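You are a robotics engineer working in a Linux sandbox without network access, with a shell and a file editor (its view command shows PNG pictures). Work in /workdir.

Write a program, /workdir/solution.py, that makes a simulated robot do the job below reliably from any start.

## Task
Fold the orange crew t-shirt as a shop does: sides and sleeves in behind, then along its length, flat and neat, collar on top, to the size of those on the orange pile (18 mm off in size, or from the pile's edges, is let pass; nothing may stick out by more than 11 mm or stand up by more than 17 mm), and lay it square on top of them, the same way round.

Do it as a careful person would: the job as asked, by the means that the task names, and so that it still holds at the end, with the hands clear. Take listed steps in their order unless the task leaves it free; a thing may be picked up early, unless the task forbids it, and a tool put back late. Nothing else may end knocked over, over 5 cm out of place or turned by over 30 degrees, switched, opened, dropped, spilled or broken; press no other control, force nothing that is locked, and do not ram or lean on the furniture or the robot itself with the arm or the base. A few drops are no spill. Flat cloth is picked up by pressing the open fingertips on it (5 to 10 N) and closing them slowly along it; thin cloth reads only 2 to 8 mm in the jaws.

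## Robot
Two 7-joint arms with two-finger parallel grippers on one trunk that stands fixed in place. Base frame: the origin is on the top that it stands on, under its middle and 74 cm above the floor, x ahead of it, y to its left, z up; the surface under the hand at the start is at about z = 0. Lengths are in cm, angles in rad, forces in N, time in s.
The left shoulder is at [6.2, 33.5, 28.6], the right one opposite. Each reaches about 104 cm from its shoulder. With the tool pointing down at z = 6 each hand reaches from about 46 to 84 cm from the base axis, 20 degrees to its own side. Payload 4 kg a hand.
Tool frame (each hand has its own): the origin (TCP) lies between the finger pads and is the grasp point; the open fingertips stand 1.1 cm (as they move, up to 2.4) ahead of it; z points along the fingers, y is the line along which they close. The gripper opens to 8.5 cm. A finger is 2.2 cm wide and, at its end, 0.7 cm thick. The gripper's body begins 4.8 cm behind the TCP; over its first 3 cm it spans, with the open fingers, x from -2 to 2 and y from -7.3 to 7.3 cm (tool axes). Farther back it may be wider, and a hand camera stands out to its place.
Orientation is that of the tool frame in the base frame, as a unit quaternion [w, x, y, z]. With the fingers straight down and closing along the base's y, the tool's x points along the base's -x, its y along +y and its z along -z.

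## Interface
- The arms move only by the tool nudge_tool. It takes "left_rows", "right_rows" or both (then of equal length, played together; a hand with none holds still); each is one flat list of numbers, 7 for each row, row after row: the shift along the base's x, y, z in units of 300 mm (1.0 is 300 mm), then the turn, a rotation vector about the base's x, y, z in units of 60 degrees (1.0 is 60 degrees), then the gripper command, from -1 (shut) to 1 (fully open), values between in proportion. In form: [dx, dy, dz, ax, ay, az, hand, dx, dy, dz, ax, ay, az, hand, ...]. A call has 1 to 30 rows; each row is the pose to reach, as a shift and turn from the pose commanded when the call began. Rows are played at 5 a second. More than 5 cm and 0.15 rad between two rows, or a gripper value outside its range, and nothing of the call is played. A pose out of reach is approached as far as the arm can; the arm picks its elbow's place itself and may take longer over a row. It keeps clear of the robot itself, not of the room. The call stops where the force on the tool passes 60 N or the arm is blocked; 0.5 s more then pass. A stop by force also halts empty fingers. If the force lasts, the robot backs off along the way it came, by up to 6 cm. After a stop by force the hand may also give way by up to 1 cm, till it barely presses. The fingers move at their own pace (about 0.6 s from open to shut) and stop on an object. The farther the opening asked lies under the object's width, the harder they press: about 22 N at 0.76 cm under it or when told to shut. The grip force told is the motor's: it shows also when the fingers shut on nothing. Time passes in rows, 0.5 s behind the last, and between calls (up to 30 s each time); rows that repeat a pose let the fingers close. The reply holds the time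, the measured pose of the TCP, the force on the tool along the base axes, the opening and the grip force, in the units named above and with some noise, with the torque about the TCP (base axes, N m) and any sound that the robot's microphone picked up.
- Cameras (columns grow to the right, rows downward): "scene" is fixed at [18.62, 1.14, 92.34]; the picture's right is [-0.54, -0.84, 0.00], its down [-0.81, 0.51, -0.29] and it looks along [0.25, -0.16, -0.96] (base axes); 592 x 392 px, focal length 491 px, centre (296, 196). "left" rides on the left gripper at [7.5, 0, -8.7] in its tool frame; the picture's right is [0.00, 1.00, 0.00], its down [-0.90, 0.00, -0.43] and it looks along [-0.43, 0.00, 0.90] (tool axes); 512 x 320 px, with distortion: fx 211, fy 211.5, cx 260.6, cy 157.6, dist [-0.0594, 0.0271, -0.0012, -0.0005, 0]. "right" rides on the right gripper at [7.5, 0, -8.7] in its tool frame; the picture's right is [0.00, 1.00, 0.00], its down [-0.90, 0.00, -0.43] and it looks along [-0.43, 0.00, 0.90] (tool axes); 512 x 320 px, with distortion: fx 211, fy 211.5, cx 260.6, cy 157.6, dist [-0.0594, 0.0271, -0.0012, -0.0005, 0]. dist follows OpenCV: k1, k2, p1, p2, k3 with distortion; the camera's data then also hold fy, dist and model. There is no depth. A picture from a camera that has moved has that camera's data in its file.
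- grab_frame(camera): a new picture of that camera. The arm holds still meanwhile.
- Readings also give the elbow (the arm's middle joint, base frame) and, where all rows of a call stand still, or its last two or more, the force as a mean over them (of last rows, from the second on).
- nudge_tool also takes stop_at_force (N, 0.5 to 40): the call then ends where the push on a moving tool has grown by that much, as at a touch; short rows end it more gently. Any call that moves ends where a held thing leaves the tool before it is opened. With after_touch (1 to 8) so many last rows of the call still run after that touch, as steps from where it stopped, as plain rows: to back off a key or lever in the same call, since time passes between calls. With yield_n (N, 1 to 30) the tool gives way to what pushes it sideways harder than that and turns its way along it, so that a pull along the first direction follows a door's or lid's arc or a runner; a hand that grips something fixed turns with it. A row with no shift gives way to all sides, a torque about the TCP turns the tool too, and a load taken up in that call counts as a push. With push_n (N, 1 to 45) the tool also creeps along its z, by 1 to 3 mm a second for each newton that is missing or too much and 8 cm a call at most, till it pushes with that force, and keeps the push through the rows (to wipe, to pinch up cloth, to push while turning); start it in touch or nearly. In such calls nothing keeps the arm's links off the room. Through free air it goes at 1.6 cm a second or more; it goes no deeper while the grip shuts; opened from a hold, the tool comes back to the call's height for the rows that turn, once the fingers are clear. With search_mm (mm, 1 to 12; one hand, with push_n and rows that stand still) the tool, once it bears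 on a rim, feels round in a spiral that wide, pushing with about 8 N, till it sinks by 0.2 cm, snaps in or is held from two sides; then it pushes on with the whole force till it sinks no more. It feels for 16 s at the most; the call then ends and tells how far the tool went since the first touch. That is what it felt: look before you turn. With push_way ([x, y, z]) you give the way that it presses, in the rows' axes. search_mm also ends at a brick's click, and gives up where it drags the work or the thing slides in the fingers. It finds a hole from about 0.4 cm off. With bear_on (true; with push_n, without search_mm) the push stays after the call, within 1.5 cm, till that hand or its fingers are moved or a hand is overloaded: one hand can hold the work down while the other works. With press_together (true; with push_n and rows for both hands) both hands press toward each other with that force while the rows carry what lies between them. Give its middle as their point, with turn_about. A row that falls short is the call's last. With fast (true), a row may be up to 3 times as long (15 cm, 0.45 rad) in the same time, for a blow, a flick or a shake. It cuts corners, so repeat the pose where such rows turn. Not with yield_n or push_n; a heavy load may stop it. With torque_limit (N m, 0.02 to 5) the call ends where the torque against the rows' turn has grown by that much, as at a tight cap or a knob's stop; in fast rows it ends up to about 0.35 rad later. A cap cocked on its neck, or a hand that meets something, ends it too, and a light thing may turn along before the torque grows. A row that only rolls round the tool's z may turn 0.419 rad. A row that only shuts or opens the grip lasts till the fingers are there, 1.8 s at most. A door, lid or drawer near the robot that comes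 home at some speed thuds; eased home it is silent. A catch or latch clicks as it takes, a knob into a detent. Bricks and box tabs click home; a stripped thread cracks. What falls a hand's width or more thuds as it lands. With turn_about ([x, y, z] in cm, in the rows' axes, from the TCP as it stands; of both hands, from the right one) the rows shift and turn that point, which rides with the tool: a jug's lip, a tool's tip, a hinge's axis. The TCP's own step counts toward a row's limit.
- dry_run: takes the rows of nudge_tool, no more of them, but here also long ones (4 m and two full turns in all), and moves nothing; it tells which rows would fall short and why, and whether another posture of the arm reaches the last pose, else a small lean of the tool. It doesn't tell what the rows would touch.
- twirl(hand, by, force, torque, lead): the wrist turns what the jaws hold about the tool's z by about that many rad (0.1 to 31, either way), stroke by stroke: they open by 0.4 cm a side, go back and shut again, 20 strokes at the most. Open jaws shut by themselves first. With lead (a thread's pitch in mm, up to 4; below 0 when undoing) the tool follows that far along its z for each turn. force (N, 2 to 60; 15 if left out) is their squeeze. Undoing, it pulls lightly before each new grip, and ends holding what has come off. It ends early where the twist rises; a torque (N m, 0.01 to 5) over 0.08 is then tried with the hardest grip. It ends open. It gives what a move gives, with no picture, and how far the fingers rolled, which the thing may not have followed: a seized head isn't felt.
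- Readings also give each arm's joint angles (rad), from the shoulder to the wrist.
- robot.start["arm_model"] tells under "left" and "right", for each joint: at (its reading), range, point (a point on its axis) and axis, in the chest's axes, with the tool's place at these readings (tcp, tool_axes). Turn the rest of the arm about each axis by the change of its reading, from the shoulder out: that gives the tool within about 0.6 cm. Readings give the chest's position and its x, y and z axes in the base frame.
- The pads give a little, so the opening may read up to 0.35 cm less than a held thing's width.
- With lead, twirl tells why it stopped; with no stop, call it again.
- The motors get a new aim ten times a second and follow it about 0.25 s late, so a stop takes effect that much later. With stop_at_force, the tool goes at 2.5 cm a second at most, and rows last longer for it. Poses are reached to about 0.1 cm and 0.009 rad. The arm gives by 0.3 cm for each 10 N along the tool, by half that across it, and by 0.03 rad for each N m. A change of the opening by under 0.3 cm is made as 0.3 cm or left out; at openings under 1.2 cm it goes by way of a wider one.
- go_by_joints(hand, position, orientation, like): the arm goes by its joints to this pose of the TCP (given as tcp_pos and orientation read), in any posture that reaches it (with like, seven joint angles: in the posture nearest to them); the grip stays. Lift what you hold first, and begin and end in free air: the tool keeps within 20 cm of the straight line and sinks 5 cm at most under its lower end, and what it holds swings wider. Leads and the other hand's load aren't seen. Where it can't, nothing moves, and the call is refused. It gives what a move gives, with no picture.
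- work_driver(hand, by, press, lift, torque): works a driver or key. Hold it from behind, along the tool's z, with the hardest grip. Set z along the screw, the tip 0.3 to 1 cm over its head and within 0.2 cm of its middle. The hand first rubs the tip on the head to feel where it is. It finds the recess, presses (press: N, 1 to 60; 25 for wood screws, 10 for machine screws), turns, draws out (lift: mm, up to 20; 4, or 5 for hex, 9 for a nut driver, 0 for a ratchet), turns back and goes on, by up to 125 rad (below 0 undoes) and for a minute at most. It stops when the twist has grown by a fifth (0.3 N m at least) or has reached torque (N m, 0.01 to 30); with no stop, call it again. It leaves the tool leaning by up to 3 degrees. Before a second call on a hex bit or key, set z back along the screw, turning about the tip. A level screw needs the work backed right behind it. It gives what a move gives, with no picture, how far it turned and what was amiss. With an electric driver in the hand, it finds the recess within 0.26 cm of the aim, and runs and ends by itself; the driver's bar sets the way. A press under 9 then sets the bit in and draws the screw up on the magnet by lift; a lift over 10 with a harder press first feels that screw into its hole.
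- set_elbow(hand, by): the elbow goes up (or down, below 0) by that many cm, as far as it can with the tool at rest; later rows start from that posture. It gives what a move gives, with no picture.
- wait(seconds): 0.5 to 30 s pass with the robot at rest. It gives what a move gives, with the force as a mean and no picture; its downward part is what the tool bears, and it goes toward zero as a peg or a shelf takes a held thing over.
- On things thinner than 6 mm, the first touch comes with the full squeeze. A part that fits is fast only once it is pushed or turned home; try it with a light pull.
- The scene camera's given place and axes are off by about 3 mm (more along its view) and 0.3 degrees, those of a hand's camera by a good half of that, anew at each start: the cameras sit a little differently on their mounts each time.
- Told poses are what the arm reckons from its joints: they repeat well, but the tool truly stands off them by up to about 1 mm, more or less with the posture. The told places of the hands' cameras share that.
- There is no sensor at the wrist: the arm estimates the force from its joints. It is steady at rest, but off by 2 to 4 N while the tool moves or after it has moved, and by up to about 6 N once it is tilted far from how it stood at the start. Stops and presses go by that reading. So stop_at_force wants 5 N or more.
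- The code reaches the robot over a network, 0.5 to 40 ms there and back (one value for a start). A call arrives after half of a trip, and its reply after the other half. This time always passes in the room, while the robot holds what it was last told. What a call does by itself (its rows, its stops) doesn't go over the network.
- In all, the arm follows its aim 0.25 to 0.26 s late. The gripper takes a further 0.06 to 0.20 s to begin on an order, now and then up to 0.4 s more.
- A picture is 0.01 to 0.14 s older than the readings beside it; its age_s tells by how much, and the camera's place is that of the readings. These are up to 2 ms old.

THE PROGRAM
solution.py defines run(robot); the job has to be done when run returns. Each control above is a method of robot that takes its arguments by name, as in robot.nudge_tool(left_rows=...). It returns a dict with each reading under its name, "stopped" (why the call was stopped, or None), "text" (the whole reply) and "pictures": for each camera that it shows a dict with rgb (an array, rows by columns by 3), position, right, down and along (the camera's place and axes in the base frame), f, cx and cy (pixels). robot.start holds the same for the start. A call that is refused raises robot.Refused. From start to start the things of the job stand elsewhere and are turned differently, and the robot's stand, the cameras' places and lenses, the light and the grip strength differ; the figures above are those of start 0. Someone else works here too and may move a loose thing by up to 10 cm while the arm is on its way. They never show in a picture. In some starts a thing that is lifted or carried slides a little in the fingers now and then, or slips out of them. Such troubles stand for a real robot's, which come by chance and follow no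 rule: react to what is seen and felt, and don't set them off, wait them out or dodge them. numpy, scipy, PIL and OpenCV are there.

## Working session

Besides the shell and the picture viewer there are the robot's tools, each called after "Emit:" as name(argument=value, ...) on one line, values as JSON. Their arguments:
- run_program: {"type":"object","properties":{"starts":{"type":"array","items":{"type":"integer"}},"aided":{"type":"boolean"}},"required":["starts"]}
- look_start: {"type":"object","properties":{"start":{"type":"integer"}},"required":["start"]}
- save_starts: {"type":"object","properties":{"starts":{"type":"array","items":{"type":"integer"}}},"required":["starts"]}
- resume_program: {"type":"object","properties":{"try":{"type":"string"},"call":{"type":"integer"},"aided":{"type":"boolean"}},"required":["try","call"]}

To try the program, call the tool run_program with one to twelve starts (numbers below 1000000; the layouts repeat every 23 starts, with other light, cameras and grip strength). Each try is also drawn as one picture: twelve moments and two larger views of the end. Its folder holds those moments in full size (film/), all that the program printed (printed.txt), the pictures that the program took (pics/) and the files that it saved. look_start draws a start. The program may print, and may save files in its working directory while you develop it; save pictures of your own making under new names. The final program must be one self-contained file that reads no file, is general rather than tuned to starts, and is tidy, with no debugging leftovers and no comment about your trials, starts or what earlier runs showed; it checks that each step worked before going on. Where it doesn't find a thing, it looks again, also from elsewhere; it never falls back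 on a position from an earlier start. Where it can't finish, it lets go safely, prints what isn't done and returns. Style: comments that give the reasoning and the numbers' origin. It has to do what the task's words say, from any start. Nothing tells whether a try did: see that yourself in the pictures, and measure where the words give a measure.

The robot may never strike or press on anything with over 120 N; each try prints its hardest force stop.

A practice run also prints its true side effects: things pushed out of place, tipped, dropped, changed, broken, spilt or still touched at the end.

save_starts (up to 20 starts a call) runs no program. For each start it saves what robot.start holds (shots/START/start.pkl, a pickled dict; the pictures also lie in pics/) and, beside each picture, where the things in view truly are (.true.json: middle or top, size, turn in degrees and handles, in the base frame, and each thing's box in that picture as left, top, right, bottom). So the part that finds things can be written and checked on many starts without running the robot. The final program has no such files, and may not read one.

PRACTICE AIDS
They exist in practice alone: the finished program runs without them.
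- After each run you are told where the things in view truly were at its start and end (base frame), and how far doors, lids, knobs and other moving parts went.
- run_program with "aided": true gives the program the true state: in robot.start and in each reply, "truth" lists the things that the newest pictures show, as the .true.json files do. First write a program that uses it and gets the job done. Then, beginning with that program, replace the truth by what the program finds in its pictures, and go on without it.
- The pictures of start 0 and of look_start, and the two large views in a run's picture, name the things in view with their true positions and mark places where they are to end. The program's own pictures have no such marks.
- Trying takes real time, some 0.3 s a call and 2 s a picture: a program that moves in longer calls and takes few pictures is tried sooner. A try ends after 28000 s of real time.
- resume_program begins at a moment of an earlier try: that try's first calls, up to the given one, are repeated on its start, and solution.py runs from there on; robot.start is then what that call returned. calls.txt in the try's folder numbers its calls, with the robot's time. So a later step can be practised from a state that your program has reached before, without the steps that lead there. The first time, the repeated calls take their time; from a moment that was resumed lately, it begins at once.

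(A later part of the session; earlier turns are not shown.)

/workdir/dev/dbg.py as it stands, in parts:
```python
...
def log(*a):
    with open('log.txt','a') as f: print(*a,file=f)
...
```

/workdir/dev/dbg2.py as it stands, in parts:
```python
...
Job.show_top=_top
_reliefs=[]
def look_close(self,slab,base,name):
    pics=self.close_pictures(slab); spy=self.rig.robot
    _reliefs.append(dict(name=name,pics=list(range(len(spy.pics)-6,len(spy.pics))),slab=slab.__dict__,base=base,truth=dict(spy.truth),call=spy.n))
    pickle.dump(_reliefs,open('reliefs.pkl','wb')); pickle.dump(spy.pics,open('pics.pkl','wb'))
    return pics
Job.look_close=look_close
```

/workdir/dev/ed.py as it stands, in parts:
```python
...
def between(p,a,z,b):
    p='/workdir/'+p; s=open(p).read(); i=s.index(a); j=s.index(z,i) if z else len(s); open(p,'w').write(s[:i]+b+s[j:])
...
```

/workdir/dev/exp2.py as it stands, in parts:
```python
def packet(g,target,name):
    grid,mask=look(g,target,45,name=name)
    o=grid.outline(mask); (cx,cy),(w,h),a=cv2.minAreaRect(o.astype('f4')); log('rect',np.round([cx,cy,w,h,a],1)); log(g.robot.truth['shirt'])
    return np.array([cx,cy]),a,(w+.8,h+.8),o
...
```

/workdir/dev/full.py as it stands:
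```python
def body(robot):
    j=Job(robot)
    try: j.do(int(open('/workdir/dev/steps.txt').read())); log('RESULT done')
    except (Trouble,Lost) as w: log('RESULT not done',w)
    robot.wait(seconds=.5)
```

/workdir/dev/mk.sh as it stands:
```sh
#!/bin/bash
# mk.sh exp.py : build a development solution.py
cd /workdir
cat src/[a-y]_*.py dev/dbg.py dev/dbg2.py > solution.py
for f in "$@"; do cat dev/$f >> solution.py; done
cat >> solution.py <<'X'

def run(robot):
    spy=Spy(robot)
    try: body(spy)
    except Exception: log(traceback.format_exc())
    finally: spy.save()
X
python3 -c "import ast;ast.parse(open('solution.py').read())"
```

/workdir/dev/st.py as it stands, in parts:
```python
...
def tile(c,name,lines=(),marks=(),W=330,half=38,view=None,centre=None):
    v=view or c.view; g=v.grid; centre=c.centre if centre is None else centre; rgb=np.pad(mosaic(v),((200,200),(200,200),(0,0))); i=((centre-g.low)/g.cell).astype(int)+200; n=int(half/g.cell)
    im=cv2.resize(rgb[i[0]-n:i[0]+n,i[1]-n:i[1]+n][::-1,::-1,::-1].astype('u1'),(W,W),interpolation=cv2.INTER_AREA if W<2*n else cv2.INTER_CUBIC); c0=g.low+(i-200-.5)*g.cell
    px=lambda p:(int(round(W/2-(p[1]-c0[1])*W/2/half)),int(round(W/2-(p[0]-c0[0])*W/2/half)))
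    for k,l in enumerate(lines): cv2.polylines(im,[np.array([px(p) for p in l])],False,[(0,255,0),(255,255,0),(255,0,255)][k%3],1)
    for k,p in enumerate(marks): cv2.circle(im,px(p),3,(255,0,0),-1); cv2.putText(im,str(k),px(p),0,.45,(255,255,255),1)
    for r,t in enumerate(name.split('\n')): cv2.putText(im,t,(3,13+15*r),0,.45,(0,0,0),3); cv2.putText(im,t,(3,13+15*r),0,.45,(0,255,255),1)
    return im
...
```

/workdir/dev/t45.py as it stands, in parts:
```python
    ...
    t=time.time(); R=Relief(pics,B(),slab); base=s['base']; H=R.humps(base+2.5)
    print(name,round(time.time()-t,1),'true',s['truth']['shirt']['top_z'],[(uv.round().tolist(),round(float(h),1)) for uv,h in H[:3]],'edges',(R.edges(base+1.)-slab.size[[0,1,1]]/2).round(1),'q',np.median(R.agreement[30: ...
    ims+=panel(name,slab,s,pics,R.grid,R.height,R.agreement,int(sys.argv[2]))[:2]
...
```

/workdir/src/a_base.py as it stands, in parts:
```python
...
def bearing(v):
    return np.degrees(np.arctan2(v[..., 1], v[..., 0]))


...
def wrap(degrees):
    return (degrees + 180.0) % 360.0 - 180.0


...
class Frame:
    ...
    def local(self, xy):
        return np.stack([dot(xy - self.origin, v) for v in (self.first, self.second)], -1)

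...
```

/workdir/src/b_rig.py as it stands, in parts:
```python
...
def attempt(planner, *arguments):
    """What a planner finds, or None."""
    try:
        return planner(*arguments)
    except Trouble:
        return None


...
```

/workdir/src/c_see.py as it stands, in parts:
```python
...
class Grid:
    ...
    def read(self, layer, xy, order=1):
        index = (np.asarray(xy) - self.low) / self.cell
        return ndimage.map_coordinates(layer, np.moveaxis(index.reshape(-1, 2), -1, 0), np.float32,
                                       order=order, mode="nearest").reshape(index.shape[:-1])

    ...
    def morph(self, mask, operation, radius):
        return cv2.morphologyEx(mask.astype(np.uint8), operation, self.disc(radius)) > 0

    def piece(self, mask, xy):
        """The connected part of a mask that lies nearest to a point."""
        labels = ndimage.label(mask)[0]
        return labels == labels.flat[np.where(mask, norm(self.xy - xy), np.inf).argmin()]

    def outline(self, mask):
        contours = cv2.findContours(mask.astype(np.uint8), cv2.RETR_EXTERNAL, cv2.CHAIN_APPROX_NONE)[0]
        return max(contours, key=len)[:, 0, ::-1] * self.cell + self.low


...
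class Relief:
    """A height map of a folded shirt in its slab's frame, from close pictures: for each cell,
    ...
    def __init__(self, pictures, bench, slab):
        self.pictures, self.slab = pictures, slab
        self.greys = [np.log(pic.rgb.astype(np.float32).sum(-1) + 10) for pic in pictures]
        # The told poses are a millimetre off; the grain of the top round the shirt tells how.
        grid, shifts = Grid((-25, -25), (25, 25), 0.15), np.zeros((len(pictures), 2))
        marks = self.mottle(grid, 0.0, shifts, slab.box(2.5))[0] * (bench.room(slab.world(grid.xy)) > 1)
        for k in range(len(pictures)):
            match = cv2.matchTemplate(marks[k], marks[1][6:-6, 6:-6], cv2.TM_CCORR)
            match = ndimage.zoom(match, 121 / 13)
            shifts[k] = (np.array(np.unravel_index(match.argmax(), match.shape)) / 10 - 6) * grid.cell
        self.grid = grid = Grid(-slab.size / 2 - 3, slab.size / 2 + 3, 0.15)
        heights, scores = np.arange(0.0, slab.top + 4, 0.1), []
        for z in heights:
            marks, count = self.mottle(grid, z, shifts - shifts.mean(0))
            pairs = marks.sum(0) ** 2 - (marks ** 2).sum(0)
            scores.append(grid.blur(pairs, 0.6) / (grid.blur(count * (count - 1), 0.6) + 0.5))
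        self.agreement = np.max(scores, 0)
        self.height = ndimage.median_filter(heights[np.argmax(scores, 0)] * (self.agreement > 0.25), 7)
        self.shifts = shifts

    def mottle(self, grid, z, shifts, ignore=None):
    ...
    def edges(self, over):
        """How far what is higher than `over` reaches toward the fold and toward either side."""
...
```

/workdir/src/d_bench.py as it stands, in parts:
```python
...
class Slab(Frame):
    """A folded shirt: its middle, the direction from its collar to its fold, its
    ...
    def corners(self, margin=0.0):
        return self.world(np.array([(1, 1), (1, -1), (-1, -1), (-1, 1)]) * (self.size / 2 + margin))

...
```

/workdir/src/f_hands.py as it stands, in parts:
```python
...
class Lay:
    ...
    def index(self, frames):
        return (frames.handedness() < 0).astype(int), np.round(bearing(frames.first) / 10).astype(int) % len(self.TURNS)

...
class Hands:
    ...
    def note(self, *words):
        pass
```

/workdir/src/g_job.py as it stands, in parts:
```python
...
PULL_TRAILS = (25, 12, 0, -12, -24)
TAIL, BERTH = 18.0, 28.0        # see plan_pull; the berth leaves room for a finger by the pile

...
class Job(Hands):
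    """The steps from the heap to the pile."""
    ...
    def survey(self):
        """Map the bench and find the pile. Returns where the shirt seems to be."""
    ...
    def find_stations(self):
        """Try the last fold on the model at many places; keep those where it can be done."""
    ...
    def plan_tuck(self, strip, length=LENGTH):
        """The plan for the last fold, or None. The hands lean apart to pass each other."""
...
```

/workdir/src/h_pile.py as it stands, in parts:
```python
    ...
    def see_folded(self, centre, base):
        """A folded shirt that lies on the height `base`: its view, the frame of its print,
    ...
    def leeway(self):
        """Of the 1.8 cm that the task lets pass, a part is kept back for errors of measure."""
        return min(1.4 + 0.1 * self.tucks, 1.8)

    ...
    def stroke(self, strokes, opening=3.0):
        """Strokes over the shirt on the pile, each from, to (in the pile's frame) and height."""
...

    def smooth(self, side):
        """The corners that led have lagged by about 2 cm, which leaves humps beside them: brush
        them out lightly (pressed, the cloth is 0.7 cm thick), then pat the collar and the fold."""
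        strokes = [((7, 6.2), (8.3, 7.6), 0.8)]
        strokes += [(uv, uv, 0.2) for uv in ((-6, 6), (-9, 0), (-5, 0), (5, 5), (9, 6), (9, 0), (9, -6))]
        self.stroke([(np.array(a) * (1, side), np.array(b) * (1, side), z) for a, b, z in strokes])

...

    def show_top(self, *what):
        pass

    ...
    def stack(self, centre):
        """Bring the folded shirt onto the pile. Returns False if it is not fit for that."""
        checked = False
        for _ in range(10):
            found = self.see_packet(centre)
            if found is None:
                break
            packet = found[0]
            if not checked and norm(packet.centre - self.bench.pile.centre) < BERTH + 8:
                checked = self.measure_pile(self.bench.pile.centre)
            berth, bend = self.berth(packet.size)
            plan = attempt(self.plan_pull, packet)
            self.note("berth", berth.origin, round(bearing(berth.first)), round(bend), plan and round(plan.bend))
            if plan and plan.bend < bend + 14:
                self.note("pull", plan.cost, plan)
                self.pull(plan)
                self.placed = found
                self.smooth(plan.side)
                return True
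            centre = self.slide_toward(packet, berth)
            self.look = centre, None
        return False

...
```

View /workdir/dev/v.png

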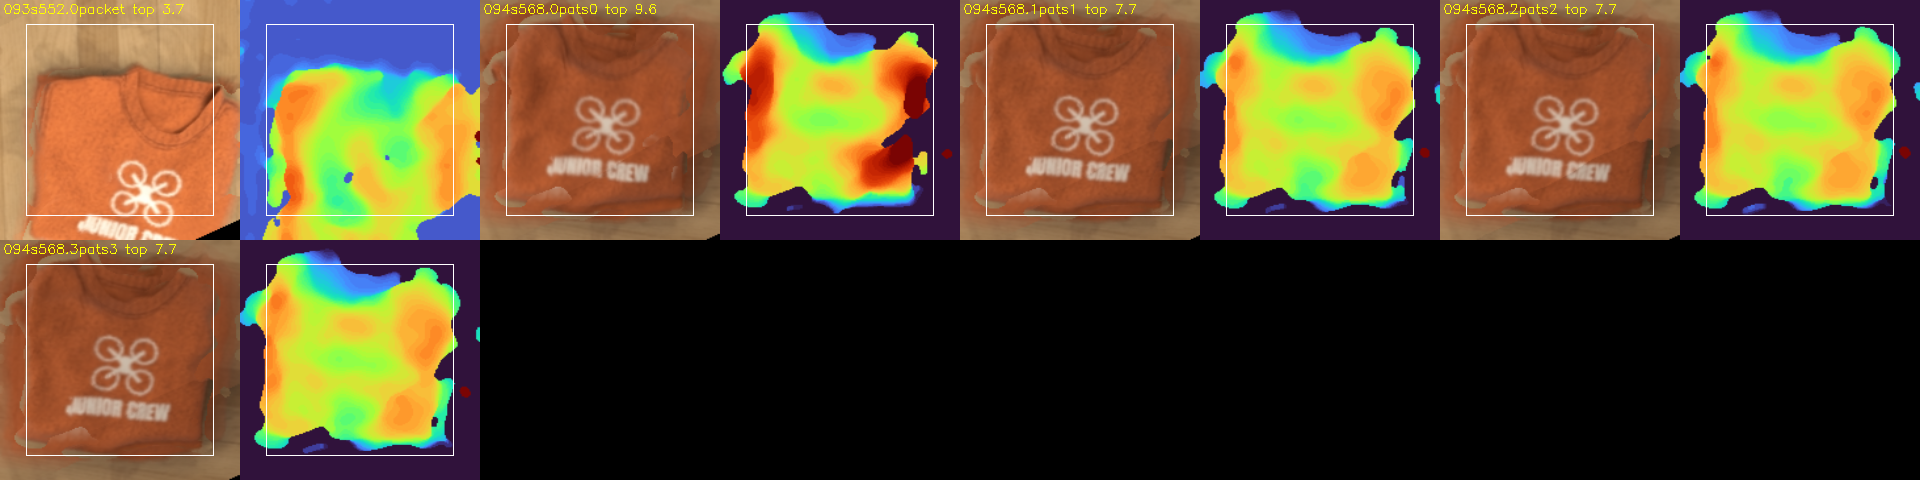

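```bash
cd /workdir; export OMP_NUM_THREADS=1; python3 - <<'X'
import sys; sys.path.insert(0,'dev'); from ed import *
H='src/h_pile.py'
sub(C,"        self.shifts = shifts\n","")
between(H,'    def smooth(self, side):','    def show_top','''    def pat_down(self):
        """Pat the humps of the shirt on the pile until it is flat or gets no flatter.
        Returns its height map and by how much its highest place stands up."""
        pile = self.bench.pile
        slab, limit = Slab(pile.centre, pile.first, pile.size, pile.top + THICK), pile.size / 2 - 1
        for rounds_left in range(4, -1, -1):
            relief = Relief(self.close_pictures(slab), self.bench, slab)
            humps = relief.humps(slab.top + 0.9)
            # The map rounds off a peak by 0.3 cm.
            stands_up = humps[0][1] + 0.3 - slab.top if humps else 0.0
            self.note("humps", round(stands_up, 2), [(uv.round().tolist(), round(float(z), 1)) for uv, z in humps[:6]], self.rig.robot.truth.get("shirt", {}).get("top_z"))
            if stands_up < 1.45 or not rounds_left:
                return relief, stands_up
            self.stroke([(np.clip(uv, -limit, limit),) * 2 + (0.2,) for uv, _ in humps[:6]])

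    def lies_well(self, packet, print_place):
        """Whether the shirt lies flat and square on the pile. Where it stands out over the pile
        its outline shows that, where it falls short its height. At the collar's end it is too
        thin for that; there the print tells."""
        pile = self.bench.pile
        relief, stands_up = self.pat_down()
        view, marks, match = self.see_folded(pile.centre, pile.top)
        rim = pile.local(view.grid.outline(view.grid.piece(view.grid.morph(view.cloth, cv2.MORPH_OPEN, 0.5), pile.centre)))
        over = np.abs(rim).max(0) - pile.size / 2
        under = pile.size[[0, 1, 1]] / 2 - relief.edges(pile.top + 1.0)
        shift, turn = pile.local(marks.origin) - print_place, wrap(bearing(marks.first) - bearing(pile.first))
        self.show_top(view, "onpile", [pile.corners()])
        self.note("onpile", np.r_[-rim.min(0), rim.max(0)] - np.tile(pile.size / 2, 2), "under", under, "print", pile.local(marks.origin), shift, round(turn, 1), round(match, 2), round(stands_up, 2))
        return (match > 0.85 and abs(turn) < 10 and stands_up < self.leeway() + 0.2
                and max(*over, *under, shift[0] + (pile.size[0] - packet.size[0]) / 2) < self.leeway() + 0.2)

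''')
sub(H,'''                self.smooth(plan.side)
''','''                # The corner that led has lagged by about 2 cm: brush it out lightly (pressed,
                # the cloth is 0.7 cm thick).
                self.stroke([((7, 6.2 * plan.side), (8.3, 7.6 * plan.side), 0.8)])
''')
sub(G,'TAIL, BERTH =','THICK = 2.05                    # a shirt of the pile\nTAIL, BERTH =')
sub(H,'''                self.note("pull", plan.cost, plan)
''','''                self.note("pull", plan.cost, plan)
                self.dev_relief(packet)
''')
s=open('dev/dbg2.py').read()
s=s[:s.index('_reliefs=[]')]+'''_reliefs=[]
_close=Job.close_pictures
def close_pictures(self,slab):
    pics=_close(self,slab); spy=self.rig.robot; base=slab.top-THICK if slab.top>4 else 0.
    _reliefs.append(dict(name='pile' if base else 'table',pics=list(range(len(spy.pics)-6,len(spy.pics))),slab=slab.__dict__,base=base,truth=dict(spy.truth),call=spy.n))
    pickle.dump(_reliefs,open('reliefs.pkl','wb')); pickle.dump(spy.pics,open('pics.pkl','wb'))
    return pics
Job.close_pictures=close_pictures
Job.dev_relief=lambda self,packet:attempt(self.close_pictures,packet)
'''
open('dev/dbg2.py','w').write(s)
sub('dev/t45.py',",abs(R.shifts).max().round(2)","")
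X
cat > dev/exp24.py <<'X'
def body(robot):
    j=Job(robot); j.survey(); j.find_stations()
    for i in np.argsort(j.station_prices)[:2]: p=j.plan_tuck(j.stations[i]); j.note('best',j.stations.origin[i],bearing(j.stations.first[i]),p.kind,p.cost)
X
dev/mk.sh exp24.py; cd dev; time timeout 560 python3 sim.py 4,8,21,6,18,15,3,9 'NOTE stations,NOTE best,Trouble'; grep -h "NOTE stations" ../runs/088*/log.txt | head -0; for d in ../runs/088*; do s=${d##*start}; echo L$((s%23)) $(grep -h "NOTE stations" $d/log.txt); done
```

```text
== 4 81s
NOTE stations 34 [3.2, 4.6, 5.8, 7.5, 9.3] cpu 79
NOTE best [31.3, -1.7] -130.0 7 2.9 cpu 80
NOTE best [33.3, 3.7] 130.0 1 3.33 cpu 80
== 8 130s
NOTE stations 23 [2.3, 2.8, 4.0] cpu 126
NOTE best [28.0, 23.8] -90.0 18 1.82 cpu 126
NOTE best [28.0, 25.8] -90.0 18 1.91 cpu 127
== 21 64s
NOTE stations 21 [3.6, 5.5, 7.7] cpu 142
NOTE best [31.3, 1.7] 130.0 1 3.31 cpu 142
NOTE best [27.9, -0.7] 120.0 1 3.28 cpu 143
== 6 84s
NOTE stations 17 [2.3, 3.5, 7.9] cpu 208
NOTE best [32.0, -39.8] 90.0 18 1.75 cpu 209
NOTE best [34.0, -39.8] 90.0 18 1.79 cpu 209
== 18 84s
NOTE stations 30 [4.0, 4.6, 5.8, 7.0] cpu 224
NOTE best [40.0, -45.8] 90.0 1 3.45 cpu 225
NOTE best [31.8, -38.4] 70.0 7 3.72 cpu 226
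== 15 94s
NOTE stations 41 [2.8, 3.2, 3.9, 4.4, 5.2, 7.6] cpu 300
NOTE best [38.2, 7.6] 110.0 1 2.5 cpu 301
NOTE best [39.9, 15.3] 120.0 7 2.7 cpu 302
== 3 91s
NOTE stations 36 [1.8, 2.8, 3.0, 3.3, 4.2] cpu 315
NOTE best [34.0, -31.8] 90.0 18 1.26 cpu 315
NOTE best [36.0, -31.8] 90.0 18 1.43 cpu 316
== 9 92s
NOTE stations 31 [3.6, 4.7, 5.5, 6.2] cpu 392
NOTE best [36.2, 11.6] 110.0 1 3.33 cpu 392
NOTE best [19.9, -3.5] 80.0 1 3.29 cpu 393
L0 NOTE stations 82 [1.2, 1.6, 1.8, 2.1, 2.3, 2.3, 2.5, 2.7, 3.0, 3.2, 3.6] cpu 99
L4 NOTE stations 62 [2.6, 3.5, 4.4, 4.9, 5.1, 5.6, 6.1, 7.2] cpu 77
L5 NOTE stations 98 [0.7, 1.2, 1.3, 1.4, 1.5, 1.7, 1.8, 1.9, 2.1, 2.3, 2.4, 2.5, 3.4] cpu 89
L7 NOTE stations 91 [1.0, 1.3, 1.5, 1.5, 1.7, 1.8, 2.0, 2.1, 2.2, 2.4, 2.8, 3.6] cpu 91
L8 NOTE stations 63 [2.5, 3.1, 3.4, 3.8, 4.3, 4.5, 4.7, 6.3] cpu 132
L11 NOTE stations 70 [1.8, 2.1, 2.4, 2.7, 3.0, 3.3, 3.5, 3.8, 4.9] cpu 93
L12 NOTE stations 104 [0.7, 0.8, 1.0, 1.2, 1.4, 1.5, 1.5, 1.7, 1.9, 1.9, 2.2, 2.4, 2.6] cpu 87
L15 NOTE stations 75 [1.5, 2.1, 2.3, 2.6, 2.9, 3.2, 3.6, 4.0, 4.6, 5.3] cpu 99
L16 NOTE stations 83 [0.8, 1.4, 1.7, 2.0, 2.1, 2.3, 2.3, 2.5, 2.6, 2.9, 3.6] cpu 93
L18 NOTE stations 39 [2.6, 3.3, 3.6, 4.0, 4.9] cpu 94
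L21 NOTE stations 53 [3.2, 4.6, 5.3, 5.7, 6.2, 6.6, 8.4] cpu 72
L22 NOTE stations 96 [0.6, 1.2, 1.4, 1.5, 1.6, 1.8, 2.0, 2.1, 2.3, 2.5, 2.7, 3.0] cpu 88
real	6m41.204s
user	11m47.923s
sys	0m1.584s
```

```bash
cd /workdir; echo 22 > dev/steps.txt; dev/mk.sh full.py; python3 -m pyflakes solution.py 2>/dev/null | head; cp -r src old/src_095
```

```text
(no output)
```

Emit:
run_program(starts=[576,578,579,581,583,584,588,589,590,593,595,596], aided=true)

```text
start 576: the program ran to its end; ended at 821 s after 375 calls; force stops 0; side effects: none; picture: runs/095_start576/film.png
truly, at the start (base frame, cm): orange crew t-shirt middle [33.5, -16.7, 3.0], its own corners (two of the hem, then the upper outer ends) [[41.5, -17.5, 0.2], [34.2, -13.6, 0.5], [33.4, -8.0, 0.1], [40.4, -24.6, 0.1]], the middle of its top edge [23.4, -15.8, 0.9], 18% lying open; folded orange t-shirt middle [31.4, 28.7, 3.1], turned 63.0 degrees; folded orange t-shirt middle [30.4, 28.3, 1.0], turned 60.0 degrees
truly, at the end (base frame, cm): orange crew t-shirt middle [34.2, -24.0, 0.7], its own corners (two of the hem, then the upper outer ends) [[23.1, -43.6, 0.2], [43.0, -38.2, 0.2], [38.8, -7.4, 1.6], [29.6, -20.4, 0.2]], the middle of its top edge [30.6, -3.4, 0.2], 63% lying open; folded orange t-shirt middle [31.4, 28.7, 3.1], turned 63.0 degrees; folded orange t-shirt middle [30.4, 28.3, 1.0], turned 60.0 degrees

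start 578: the program ran to its end; ended at 945 s after 422 calls; force stops 0; side effects: none; picture: runs/095_start578/film.png
truly, at the start (base frame, cm): orange crew t-shirt middle [27.2, -7.8, 3.0], its own corners (two of the hem, then the upper outer ends) [[35.0, -9.6, 0.2], [28.2, -4.9, 0.5], [28.0, 0.8, 0.1], [33.1, -16.5, 0.1]], the middle of its top edge [17.2, -5.8, 0.9], 18% lying open; folded orange t-shirt middle [31.2, 30.0, 3.1], turned 95.0 degrees; folded orange t-shirt middle [30.0, 29.1, 1.0], turned 93.0 degrees
truly, at the end (base frame, cm): orange crew t-shirt middle [31.8, -5.8, 0.9], its own corners (two of the hem, then the upper outer ends) [[30.3, 12.9, 0.2], [33.4, -21.4, 0.2], [43.9, -28.8, 1.5], [41.2, 16.2, 1.6]], the middle of its top edge [29.7, -8.2, 1.4], 44% lying open; folded orange t-shirt middle [31.2, 30.0, 3.1], turned 95.0 degrees; folded orange t-shirt middle [30.0, 29.1, 1.0], turned 93.0 degrees

start 579: the program ran to its end; ended at 943 s after 404 calls; force stops 0; side effects: none; picture: runs/095_start579/film.png
truly, at the start (base frame, cm): orange crew t-shirt middle [19.6, -3.7, 3.0], its own corners (two of the hem, then the upper outer ends) [[24.4, -10.1, 0.2], [22.2, -2.1, 0.5], [25.8, 2.3, 0.1], [18.4, -14.1, 0.1]], the middle of its top edge [13.3, 4.3, 0.9], 18% lying open; folded orange t-shirt middle [46.7, 35.0, 3.1], turned 63.0 degrees; folded orange t-shirt middle [45.1, 34.7, 1.0], turned 61.0 degrees
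truly, at the end (base frame, cm): orange crew t-shirt middle [29.3, 6.0, 2.6], its own corners (two of the hem, then the upper outer ends) [[30.5, 6.3, 8.9], [29.8, 11.6, 2.6], [28.3, 9.0, 0.3], [22.8, -0.2, 0.1]], the middle of its top edge [38.7, 0.9, 0.2], 20% lying open; folded orange t-shirt middle [46.7, 35.0, 3.1], turned 63.0 degrees; folded orange t-shirt middle [45.1, 34.7, 1.0], turned 61.0 degrees

start 581: the program ran to its end; ended at 851 s after 394 calls; force stops 0; side effects: none; picture: runs/095_start581/film.png
truly, at the start (base frame, cm): orange crew t-shirt middle [27.4, -27.3, 3.0], its own corners (two of the hem, then the upper outer ends) [[35.4, -26.4, 0.2], [27.4, -24.2, 0.5], [25.4, -18.9, 0.1], [35.8, -33.6, 0.1]], the middle of its top edge [17.3, -28.7, 0.9], 18% lying open; folded orange t-shirt middle [28.4, 20.9, 3.1], turned 94.0 degrees; folded orange t-shirt middle [27.3, 20.3, 1.0], turned 91.0 degrees
truly, at the end (base frame, cm): orange crew t-shirt middle [28.5, -12.5, 1.2], its own corners (two of the hem, then the upper outer ends) [[36.0, -28.7, 2.9], [29.0, -21.4, 2.2], [26.1, -5.5, 0.1], [14.9, -17.4, 0.1]], the middle of its top edge [17.9, -6.9, 0.2], 43% lying open; folded orange t-shirt middle [28.4, 20.9, 3.1], turned 94.0 degrees; folded orange t-shirt middle [27.3, 20.3, 1.0], turned 91.0 degrees

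start 583: the program ran to its end; ended at 797 s after 327 calls; force stops 0; side effects: none; picture: runs/095_start583/film.png
truly, at the start (base frame, cm): orange crew t-shirt middle [17.5, 57.6, 3.0], its own corners (two of the hem, then the upper outer ends) [[25.4, 56.3, 0.2], [18.3, 60.6, 0.5], [17.9, 66.2, 0.1], [23.8, 49.2, 0.1]], the middle of its top edge [7.4, 59.1, 0.9], 18% lying open
truly, at the end (base frame, cm): orange crew t-shirt middle [27.0, 13.2, 1.6], its own corners (two of the hem, then the upper outer ends) [[25.2, 41.4, 1.3], [22.8, 23.8, 0.2], [32.8, 3.8, 1.2], [36.7, 7.2, 0.2]], the middle of its top edge [28.6, -3.6, 0.6], 38% lying open; folded orange t-shirt middle [15.3, 85.2, 3.1], turned 93.0 degrees; folded orange t-shirt middle [14.3, 84.5, 1.0], turned 91.0 degrees

start 584: the program ran to its end; ended at 63 s after 26 calls; force stops 0; side effects: none; picture: runs/095_start584/film.png
truly, at the start (base frame, cm): orange crew t-shirt middle [35.7, 13.9, 3.0], its own corners (two of the hem, then the upper outer ends) [[38.8, 6.4, 0.2], [38.7, 14.7, 0.5], [43.3, 18.0, 0.1], [31.9, 4.1, 0.1]], the middle of its top edge [31.7, 23.2, 0.9], 18% lying open; folded orange t-shirt middle [51.9, 40.8, 3.1], turned 19.0 degrees; folded orange t-shirt middle [50.9, 41.2, 1.0], turned 16.0 degrees
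truly, at the end (base frame, cm): orange crew t-shirt middle [35.7, 13.9, 3.0], its own corners (two of the hem, then the upper outer ends) [[38.8, 6.4, 0.2], [38.7, 14.7, 0.5], [43.3, 18.0, 0.1], [31.9, 4.1, 0.1]], the middle of its top edge [31.7, 23.2, 0.9], 18% lying open; folded orange t-shirt middle [51.9, 40.8, 3.1], turned 19.0 degrees; folded orange t-shirt middle [50.9, 41.2, 1.0], turned 16.0 degrees

start 588: the program ran to its end; ended at 445 s after 228 calls; force stops 0; side effects: none; picture: runs/095_start588/film.png
truly, at the start (base frame, cm): orange crew t-shirt middle [51.6, 23.3, 3.0], its own corners (two of the hem, then the upper outer ends) [[54.7, 15.9, 0.2], [54.5, 24.2, 0.5], [59.1, 27.7, 0.1], [47.9, 13.5, 0.1]], the middle of its top edge [47.4, 32.6, 0.9], 18% lying open; folded orange t-shirt middle [60.0, 53.3, 3.1], turned 38.0 degrees; folded orange t-shirt middle [59.6, 54.2, 1.0], turned 35.0 degrees
truly, at the end (base frame, cm): orange crew t-shirt middle [59.1, 52.1, 5.3], its own corners (two of the hem, then the upper outer ends) [[46.3, 57.3, 5.5], [54.3, 63.9, 4.6], [54.2, 54.2, 5.1], [56.5, 56.8, 4.8]], the middle of its top edge [53.5, 61.9, 5.1], 28% lying open; folded orange t-shirt middle [60.0, 53.3, 3.1], turned 38.0 degrees; folded orange t-shirt middle [59.6, 54.2, 1.0], turned 35.0 degrees

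start 589: the program ran to its end; ended at 976 s after 490 calls; force stops 0; side effects: none; picture: runs/095_start589/film.png
truly, at the start (base frame, cm): orange crew t-shirt middle [39.8, 39.5, 3.0], its own corners (two of the hem, then the upper outer ends) [[47.7, 38.3, 0.2], [40.6, 42.5, 0.5], [40.0, 48.1, 0.1], [46.3, 31.3, 0.1]], the middle of its top edge [29.7, 40.8, 0.9], 18% lying open; folded orange t-shirt middle [35.8, 67.7, 3.1], turned 107.0 degrees; folded orange t-shirt middle [34.9, 66.4, 1.0], turned 105.0 degrees
truly, at the end (base frame, cm): orange crew t-shirt middle [36.6, 66.8, 5.2], its own corners (two of the hem, then the upper outer ends) [[26.5, 54.8, 3.6], [27.1, 68.4, 4.3], [32.6, 62.9, 4.7], [31.5, 68.9, 6.0]], the middle of its top edge [24.8, 65.5, 4.3], 28% lying open; folded orange t-shirt middle [35.7, 67.9, 3.1], turned 107.0 degrees; folded orange t-shirt middle [34.8, 66.6, 1.0], turned 104.0 degrees

start 590: the program ran to its end; ended at 908 s after 425 calls; force stops 0; side effects: none; picture: runs/095_start590/film.png
truly, at the start (base frame, cm): orange crew t-shirt middle [36.8, 10.6, 3.0], its own corners (two of the hem, then the upper outer ends) [[38.2, 2.7, 0.2], [39.9, 10.8, 0.5], [45.1, 13.1, 0.1], [31.0, 1.8, 0.1]], the middle of its top edge [34.9, 20.6, 0.9], 18% lying open; folded orange t-shirt middle [54.4, 37.1, 3.1], turned 24.0 degrees; folded orange t-shirt middle [53.5, 37.6, 1.0], turned 22.0 degrees
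truly, at the end (base frame, cm): orange crew t-shirt middle [33.6, 18.0, 2.0], its own corners (two of the hem, then the upper outer ends) [[36.7, 9.7, 0.2], [39.6, -0.2, 0.2], [25.0, 28.5, 4.2], [38.1, 26.2, 0.1]], the middle of its top edge [24.8, 32.2, 0.2], 34% lying open

start 593: the program ran to its end; ended at 959 s after 503 calls; force stops 0; side effects: none; picture: runs/095_start593/film.png
truly, at the start (base frame, cm): orange crew t-shirt middle [31.3, -23.5, 3.0], its own corners (two of the hem, then the upper outer ends) [[39.4, -24.0, 0.2], [31.9, -20.5, 0.5], [30.8, -14.9, 0.1], [38.5, -31.2, 0.1]], the middle of its top edge [21.2, -23.1, 0.9], 18% lying open; folded orange t-shirt middle [24.3, 13.8, 3.1], turned 91.0 degrees
truly, at the end (base frame, cm): orange crew t-shirt middle [34.7, -38.7, 1.4], its own corners (two of the hem, then the upper outer ends) [[30.2, -16.3, 1.1], [34.6, -15.3, 1.0], [33.8, -47.0, 0.2], [34.9, -36.1, 3.3]], the middle of its top edge [42.5, -62.1, 2.5], 38% lying open; folded orange t-shirt middle [24.3, 13.8, 3.1], turned 91.0 degrees; folded orange t-shirt middle [23.4, 13.3, 1.0], turned 89.0 degrees

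start 595: the program ran to its end; ended at 888 s after 403 calls; force stops 0; side effects: none; picture: runs/095_start595/film.png
truly, at the start (base frame, cm): orange crew t-shirt middle [47.2, 24.1, 3.0], its own corners (two of the hem, then the upper outer ends) [[50.9, 16.9, 0.2], [50.1, 25.2, 0.5], [54.4, 28.9, 0.1], [44.3, 14.0, 0.1]], the middle of its top edge [42.4, 33.1, 0.9], 18% lying open; folded orange t-shirt middle [66.6, 41.2, 3.1], turned 71.0 degrees; folded orange t-shirt middle [65.5, 41.1, 1.0], turned 68.0 degrees
truly, at the end (base frame, cm): orange crew t-shirt middle [35.7, 19.1, 1.0], its own corners (two of the hem, then the upper outer ends) [[39.1, 10.3, 0.2], [35.4, -10.5, 1.1], [35.9, 27.0, 2.0], [30.5, 42.9, 0.9]], the middle of its top edge [46.0, 36.0, 2.7], 48% lying open

start 596: the program ran to its end; ended at 906 s after 381 calls; force stops 0; side effects: none; picture: runs/095_start596/film.png
truly, at the start (base frame, cm): orange crew t-shirt middle [27.4, -0.4, 3.0], its own corners (two of the hem, then the upper outer ends) [[29.8, -8.1, 0.2], [30.4, 0.2, 0.5], [35.3, 3.2, 0.1], [22.8, -9.8, 0.1]], the middle of its top edge [24.2, 9.3, 0.9], 18% lying open; folded orange t-shirt middle [43.6, 28.3, 3.1], turned 19.0 degrees; folded orange t-shirt middle [42.5, 28.6, 1.0], turned 16.0 degrees
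truly, at the end (base frame, cm): orange crew t-shirt middle [24.2, 5.2, 1.4], its own corners (two of the hem, then the upper outer ends) [[16.0, -5.4, 0.2], [24.0, -16.1, 0.2], [27.1, 15.0, 0.7], [20.3, 9.4, 0.1]], the middle of its top edge [27.2, 27.3, 1.6], 45% lying open
```

```bash
cd /workdir; cat > dev/seq.sh <<'X'
#!/bin/bash
for d in /workdir/runs/$1*; do s=${d##*start}; echo "== ${d##*/} L$((s%23))"; grep -E "^SEE|NOTE (Trouble|onpile)|RESULT|Error" $d/log.txt | sed 's/ cpu [0-9]*//' | awk '/^SEE/{printf "%s%s/%s ",$2,$4,$6;next}{printf "[%s] ",substr($0,6,110)}END{print ""}'; done
X
chmod +x dev/seq.sh; dev/seq.sh 095
```

```text
== 095_start576 L1
heap284/1 lane516/0 lane622/0 lane606/0 lane670/15 lane580/4 lane528/0 lane674/6 diag976/0 lane670/41 lane801/0 lane692/17 lane786/9 diag1117/23 side1163/58 strip947/61 strip949/65 tucked491/48 packet493/52 badpacket493/47 lane525/30 lane765/0 diag1157/0 side949/41 [T not done the shirt would not come out neat enough] 
== 095_start578 L3
heap299/2 lane654/0 lane752/0 lane622/8 lane614/0 lane601/0 lane679/0 diag1137/0 side965/0 side1160/57 strip951/54 tucked576/55 packet570/54 badpacket574/56 lane536/3 lane581/41 lane641/0 diag1185/0 side1137/59 strip941/60 tucked503/54 packet504/53 packet500/55 packet503/55 badpacket506/52 lane487/3 lane634/0 diag954/0 [T not done the shirt would not come out neat enough] 
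== 095_start579 L4
heap301/4 lane542/0 [Trouble the pose was not reached] unknown538/0 lane646/0 lane736/0 diag1158/55 side1108/47 strip894/57 strip901/58 tucked458/52 packet456/50 packet470/51 badpacket476/51 lane492/11 lane500/0 lane579/54 packet556/53 badpacket570/50 side875/49 [Trouble the fingers hold no cloth] unknown324/0 lane569/60 packet545/53 badpacket506/24 lane643/58 packet553/49 badpacket631/43 lane652/33 lane638/47 lane383/17 lane582/0 diag765/36 [Trouble the fingers hold no cloth] [T not done the shirt would not come out neat enough] 
== 095_start581 L6
heap295/4 lane618/0 lane610/0 lane746/4 lane726/0 lane619/0 lane864/38 diag718/5 side933/13 side999/0 side979/48 lane571/0 lane683/0 lane708/0 lane632/0 lane669/0 diag1252/58 side1270/57 strip1013/59 reopen1262/66 side770/0 side765/0 [T not done the shirt would not come out neat enough] 
== 095_start583 L8
heap300/3 [Trouble stopped in row 5 (left hand): the held thing left the tool; the commanded pose is now the measured one] unknown310/2 lane724/40 lane569/0 lane768/0 [Trouble the fingers hold no cloth] unknown387/4 lane718/20 lane502/34 lane529/5 lane664/17 diag613/2 side991/25 lane628/24 lane714/8 lane546/0 lane573/15 diag690/2 side817/20 [Trouble the pose was not reached] unknown813/20 lane696/14 lane620/0 lane640/0 [T not done the shirt would not come out neat enough] 
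== 095_start584 L9
[T not done the pose was not reached] 
== 095_start588 L13
heap299/3 lane641/0 lane736/0 diag1268/56 strip847/68 strip856/65 tucked447/64 packet434/90 packet448/62 [onpile [-0.4, 1.7, -0.7, -0.9] under [-0.1, 1.1, -0.9] print [-0.1, 0.2] [0.3, 0.5] -1.9 0.93 0.0] [T done] 
== 095_start589 L14
heap300/1 lane679/0 lane948/0 diag1300/0 side1380/56 strip972/56 strip966/58 tucked527/62 packet520/61 badpacket527/61 lane520/0 lane706/19 lane736/0 lane703/11 diag1111/57 lane734/31 lane854/0 diag1140/55 side1484/56 strip928/54 reopen1342/56 strip926/57 tucked502/55 packet490/51 packet488/50 packet485/49 [onpile [-0.2, 1.6, -1.0, 0.3] under [1.8, -0.5, -0.6] print [-0.2, -0.0] [0.4, -0.4] -5.8 0.93 1.25] [T done] 
== 095_start590 L15
heap297/2 lane582/0 lane744/0 lane594/1 diag987/0 side1044/61 strip935/62 strip925/66 strip904/61 tucked488/57 packet500/56 packet502/54 badpacket506/58 lane447/0 lane697/0 lane723/52 diag916/46 side1016/48 strip876/61 reopen1110/50 side1162/28 side798/0 side728/0 lane656/0 lane784/28 [T not done the shirt would not come out neat enough] 
== 095_start593 L18
heap290/2 lane535/0 lane644/0 lane574/51 packet560/47 badpacket569/54 lane584/4 diag816/23 side1063/46 side1296/73 strip894/74 strip891/72 tucked470/59 packet476/54 packet469/65 [Trouble the pose was not reached] lane282/36 lane557/0 lane803/21 diag1067/0 side1128/77 strip926/77 strip989/75 reopen1290/66 lane724/0 [T not done the shirt would not come out neat enough] 
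== 095_start595 L20
heap290/2 lane690/0 lane932/0 diag1247/54 side1228/57 strip940/57 strip936/57 tucked475/49 packet470/52 badpacket478/52 lane499/30 lane614/0 diag1108/41 side1163/63 strip882/63 reopen1347/57 side1047/39 side1181/30 side1017/39 lane605/0 lane636/0 lane725/0 lane729/0 lane340/0 [T not done the shirt would not come out neat enough] 
== 095_start596 L21
heap299/2 lane595/0 [Trouble the fingers hold no cloth] unknown596/0 lane541/0 [Trouble the pose was not reached] unknown541/0 lane560/0 lane768/0 diag714/0 side510/0 lane501/11 lane632/0 lane604/0 diag1016/21 side721/37 side547/5 lane642/0 lane665/0 lane578/0 lane574/0 diag1021/7 side914/0 side616/0 [T not done the shirt would not come out neat enough] 
```

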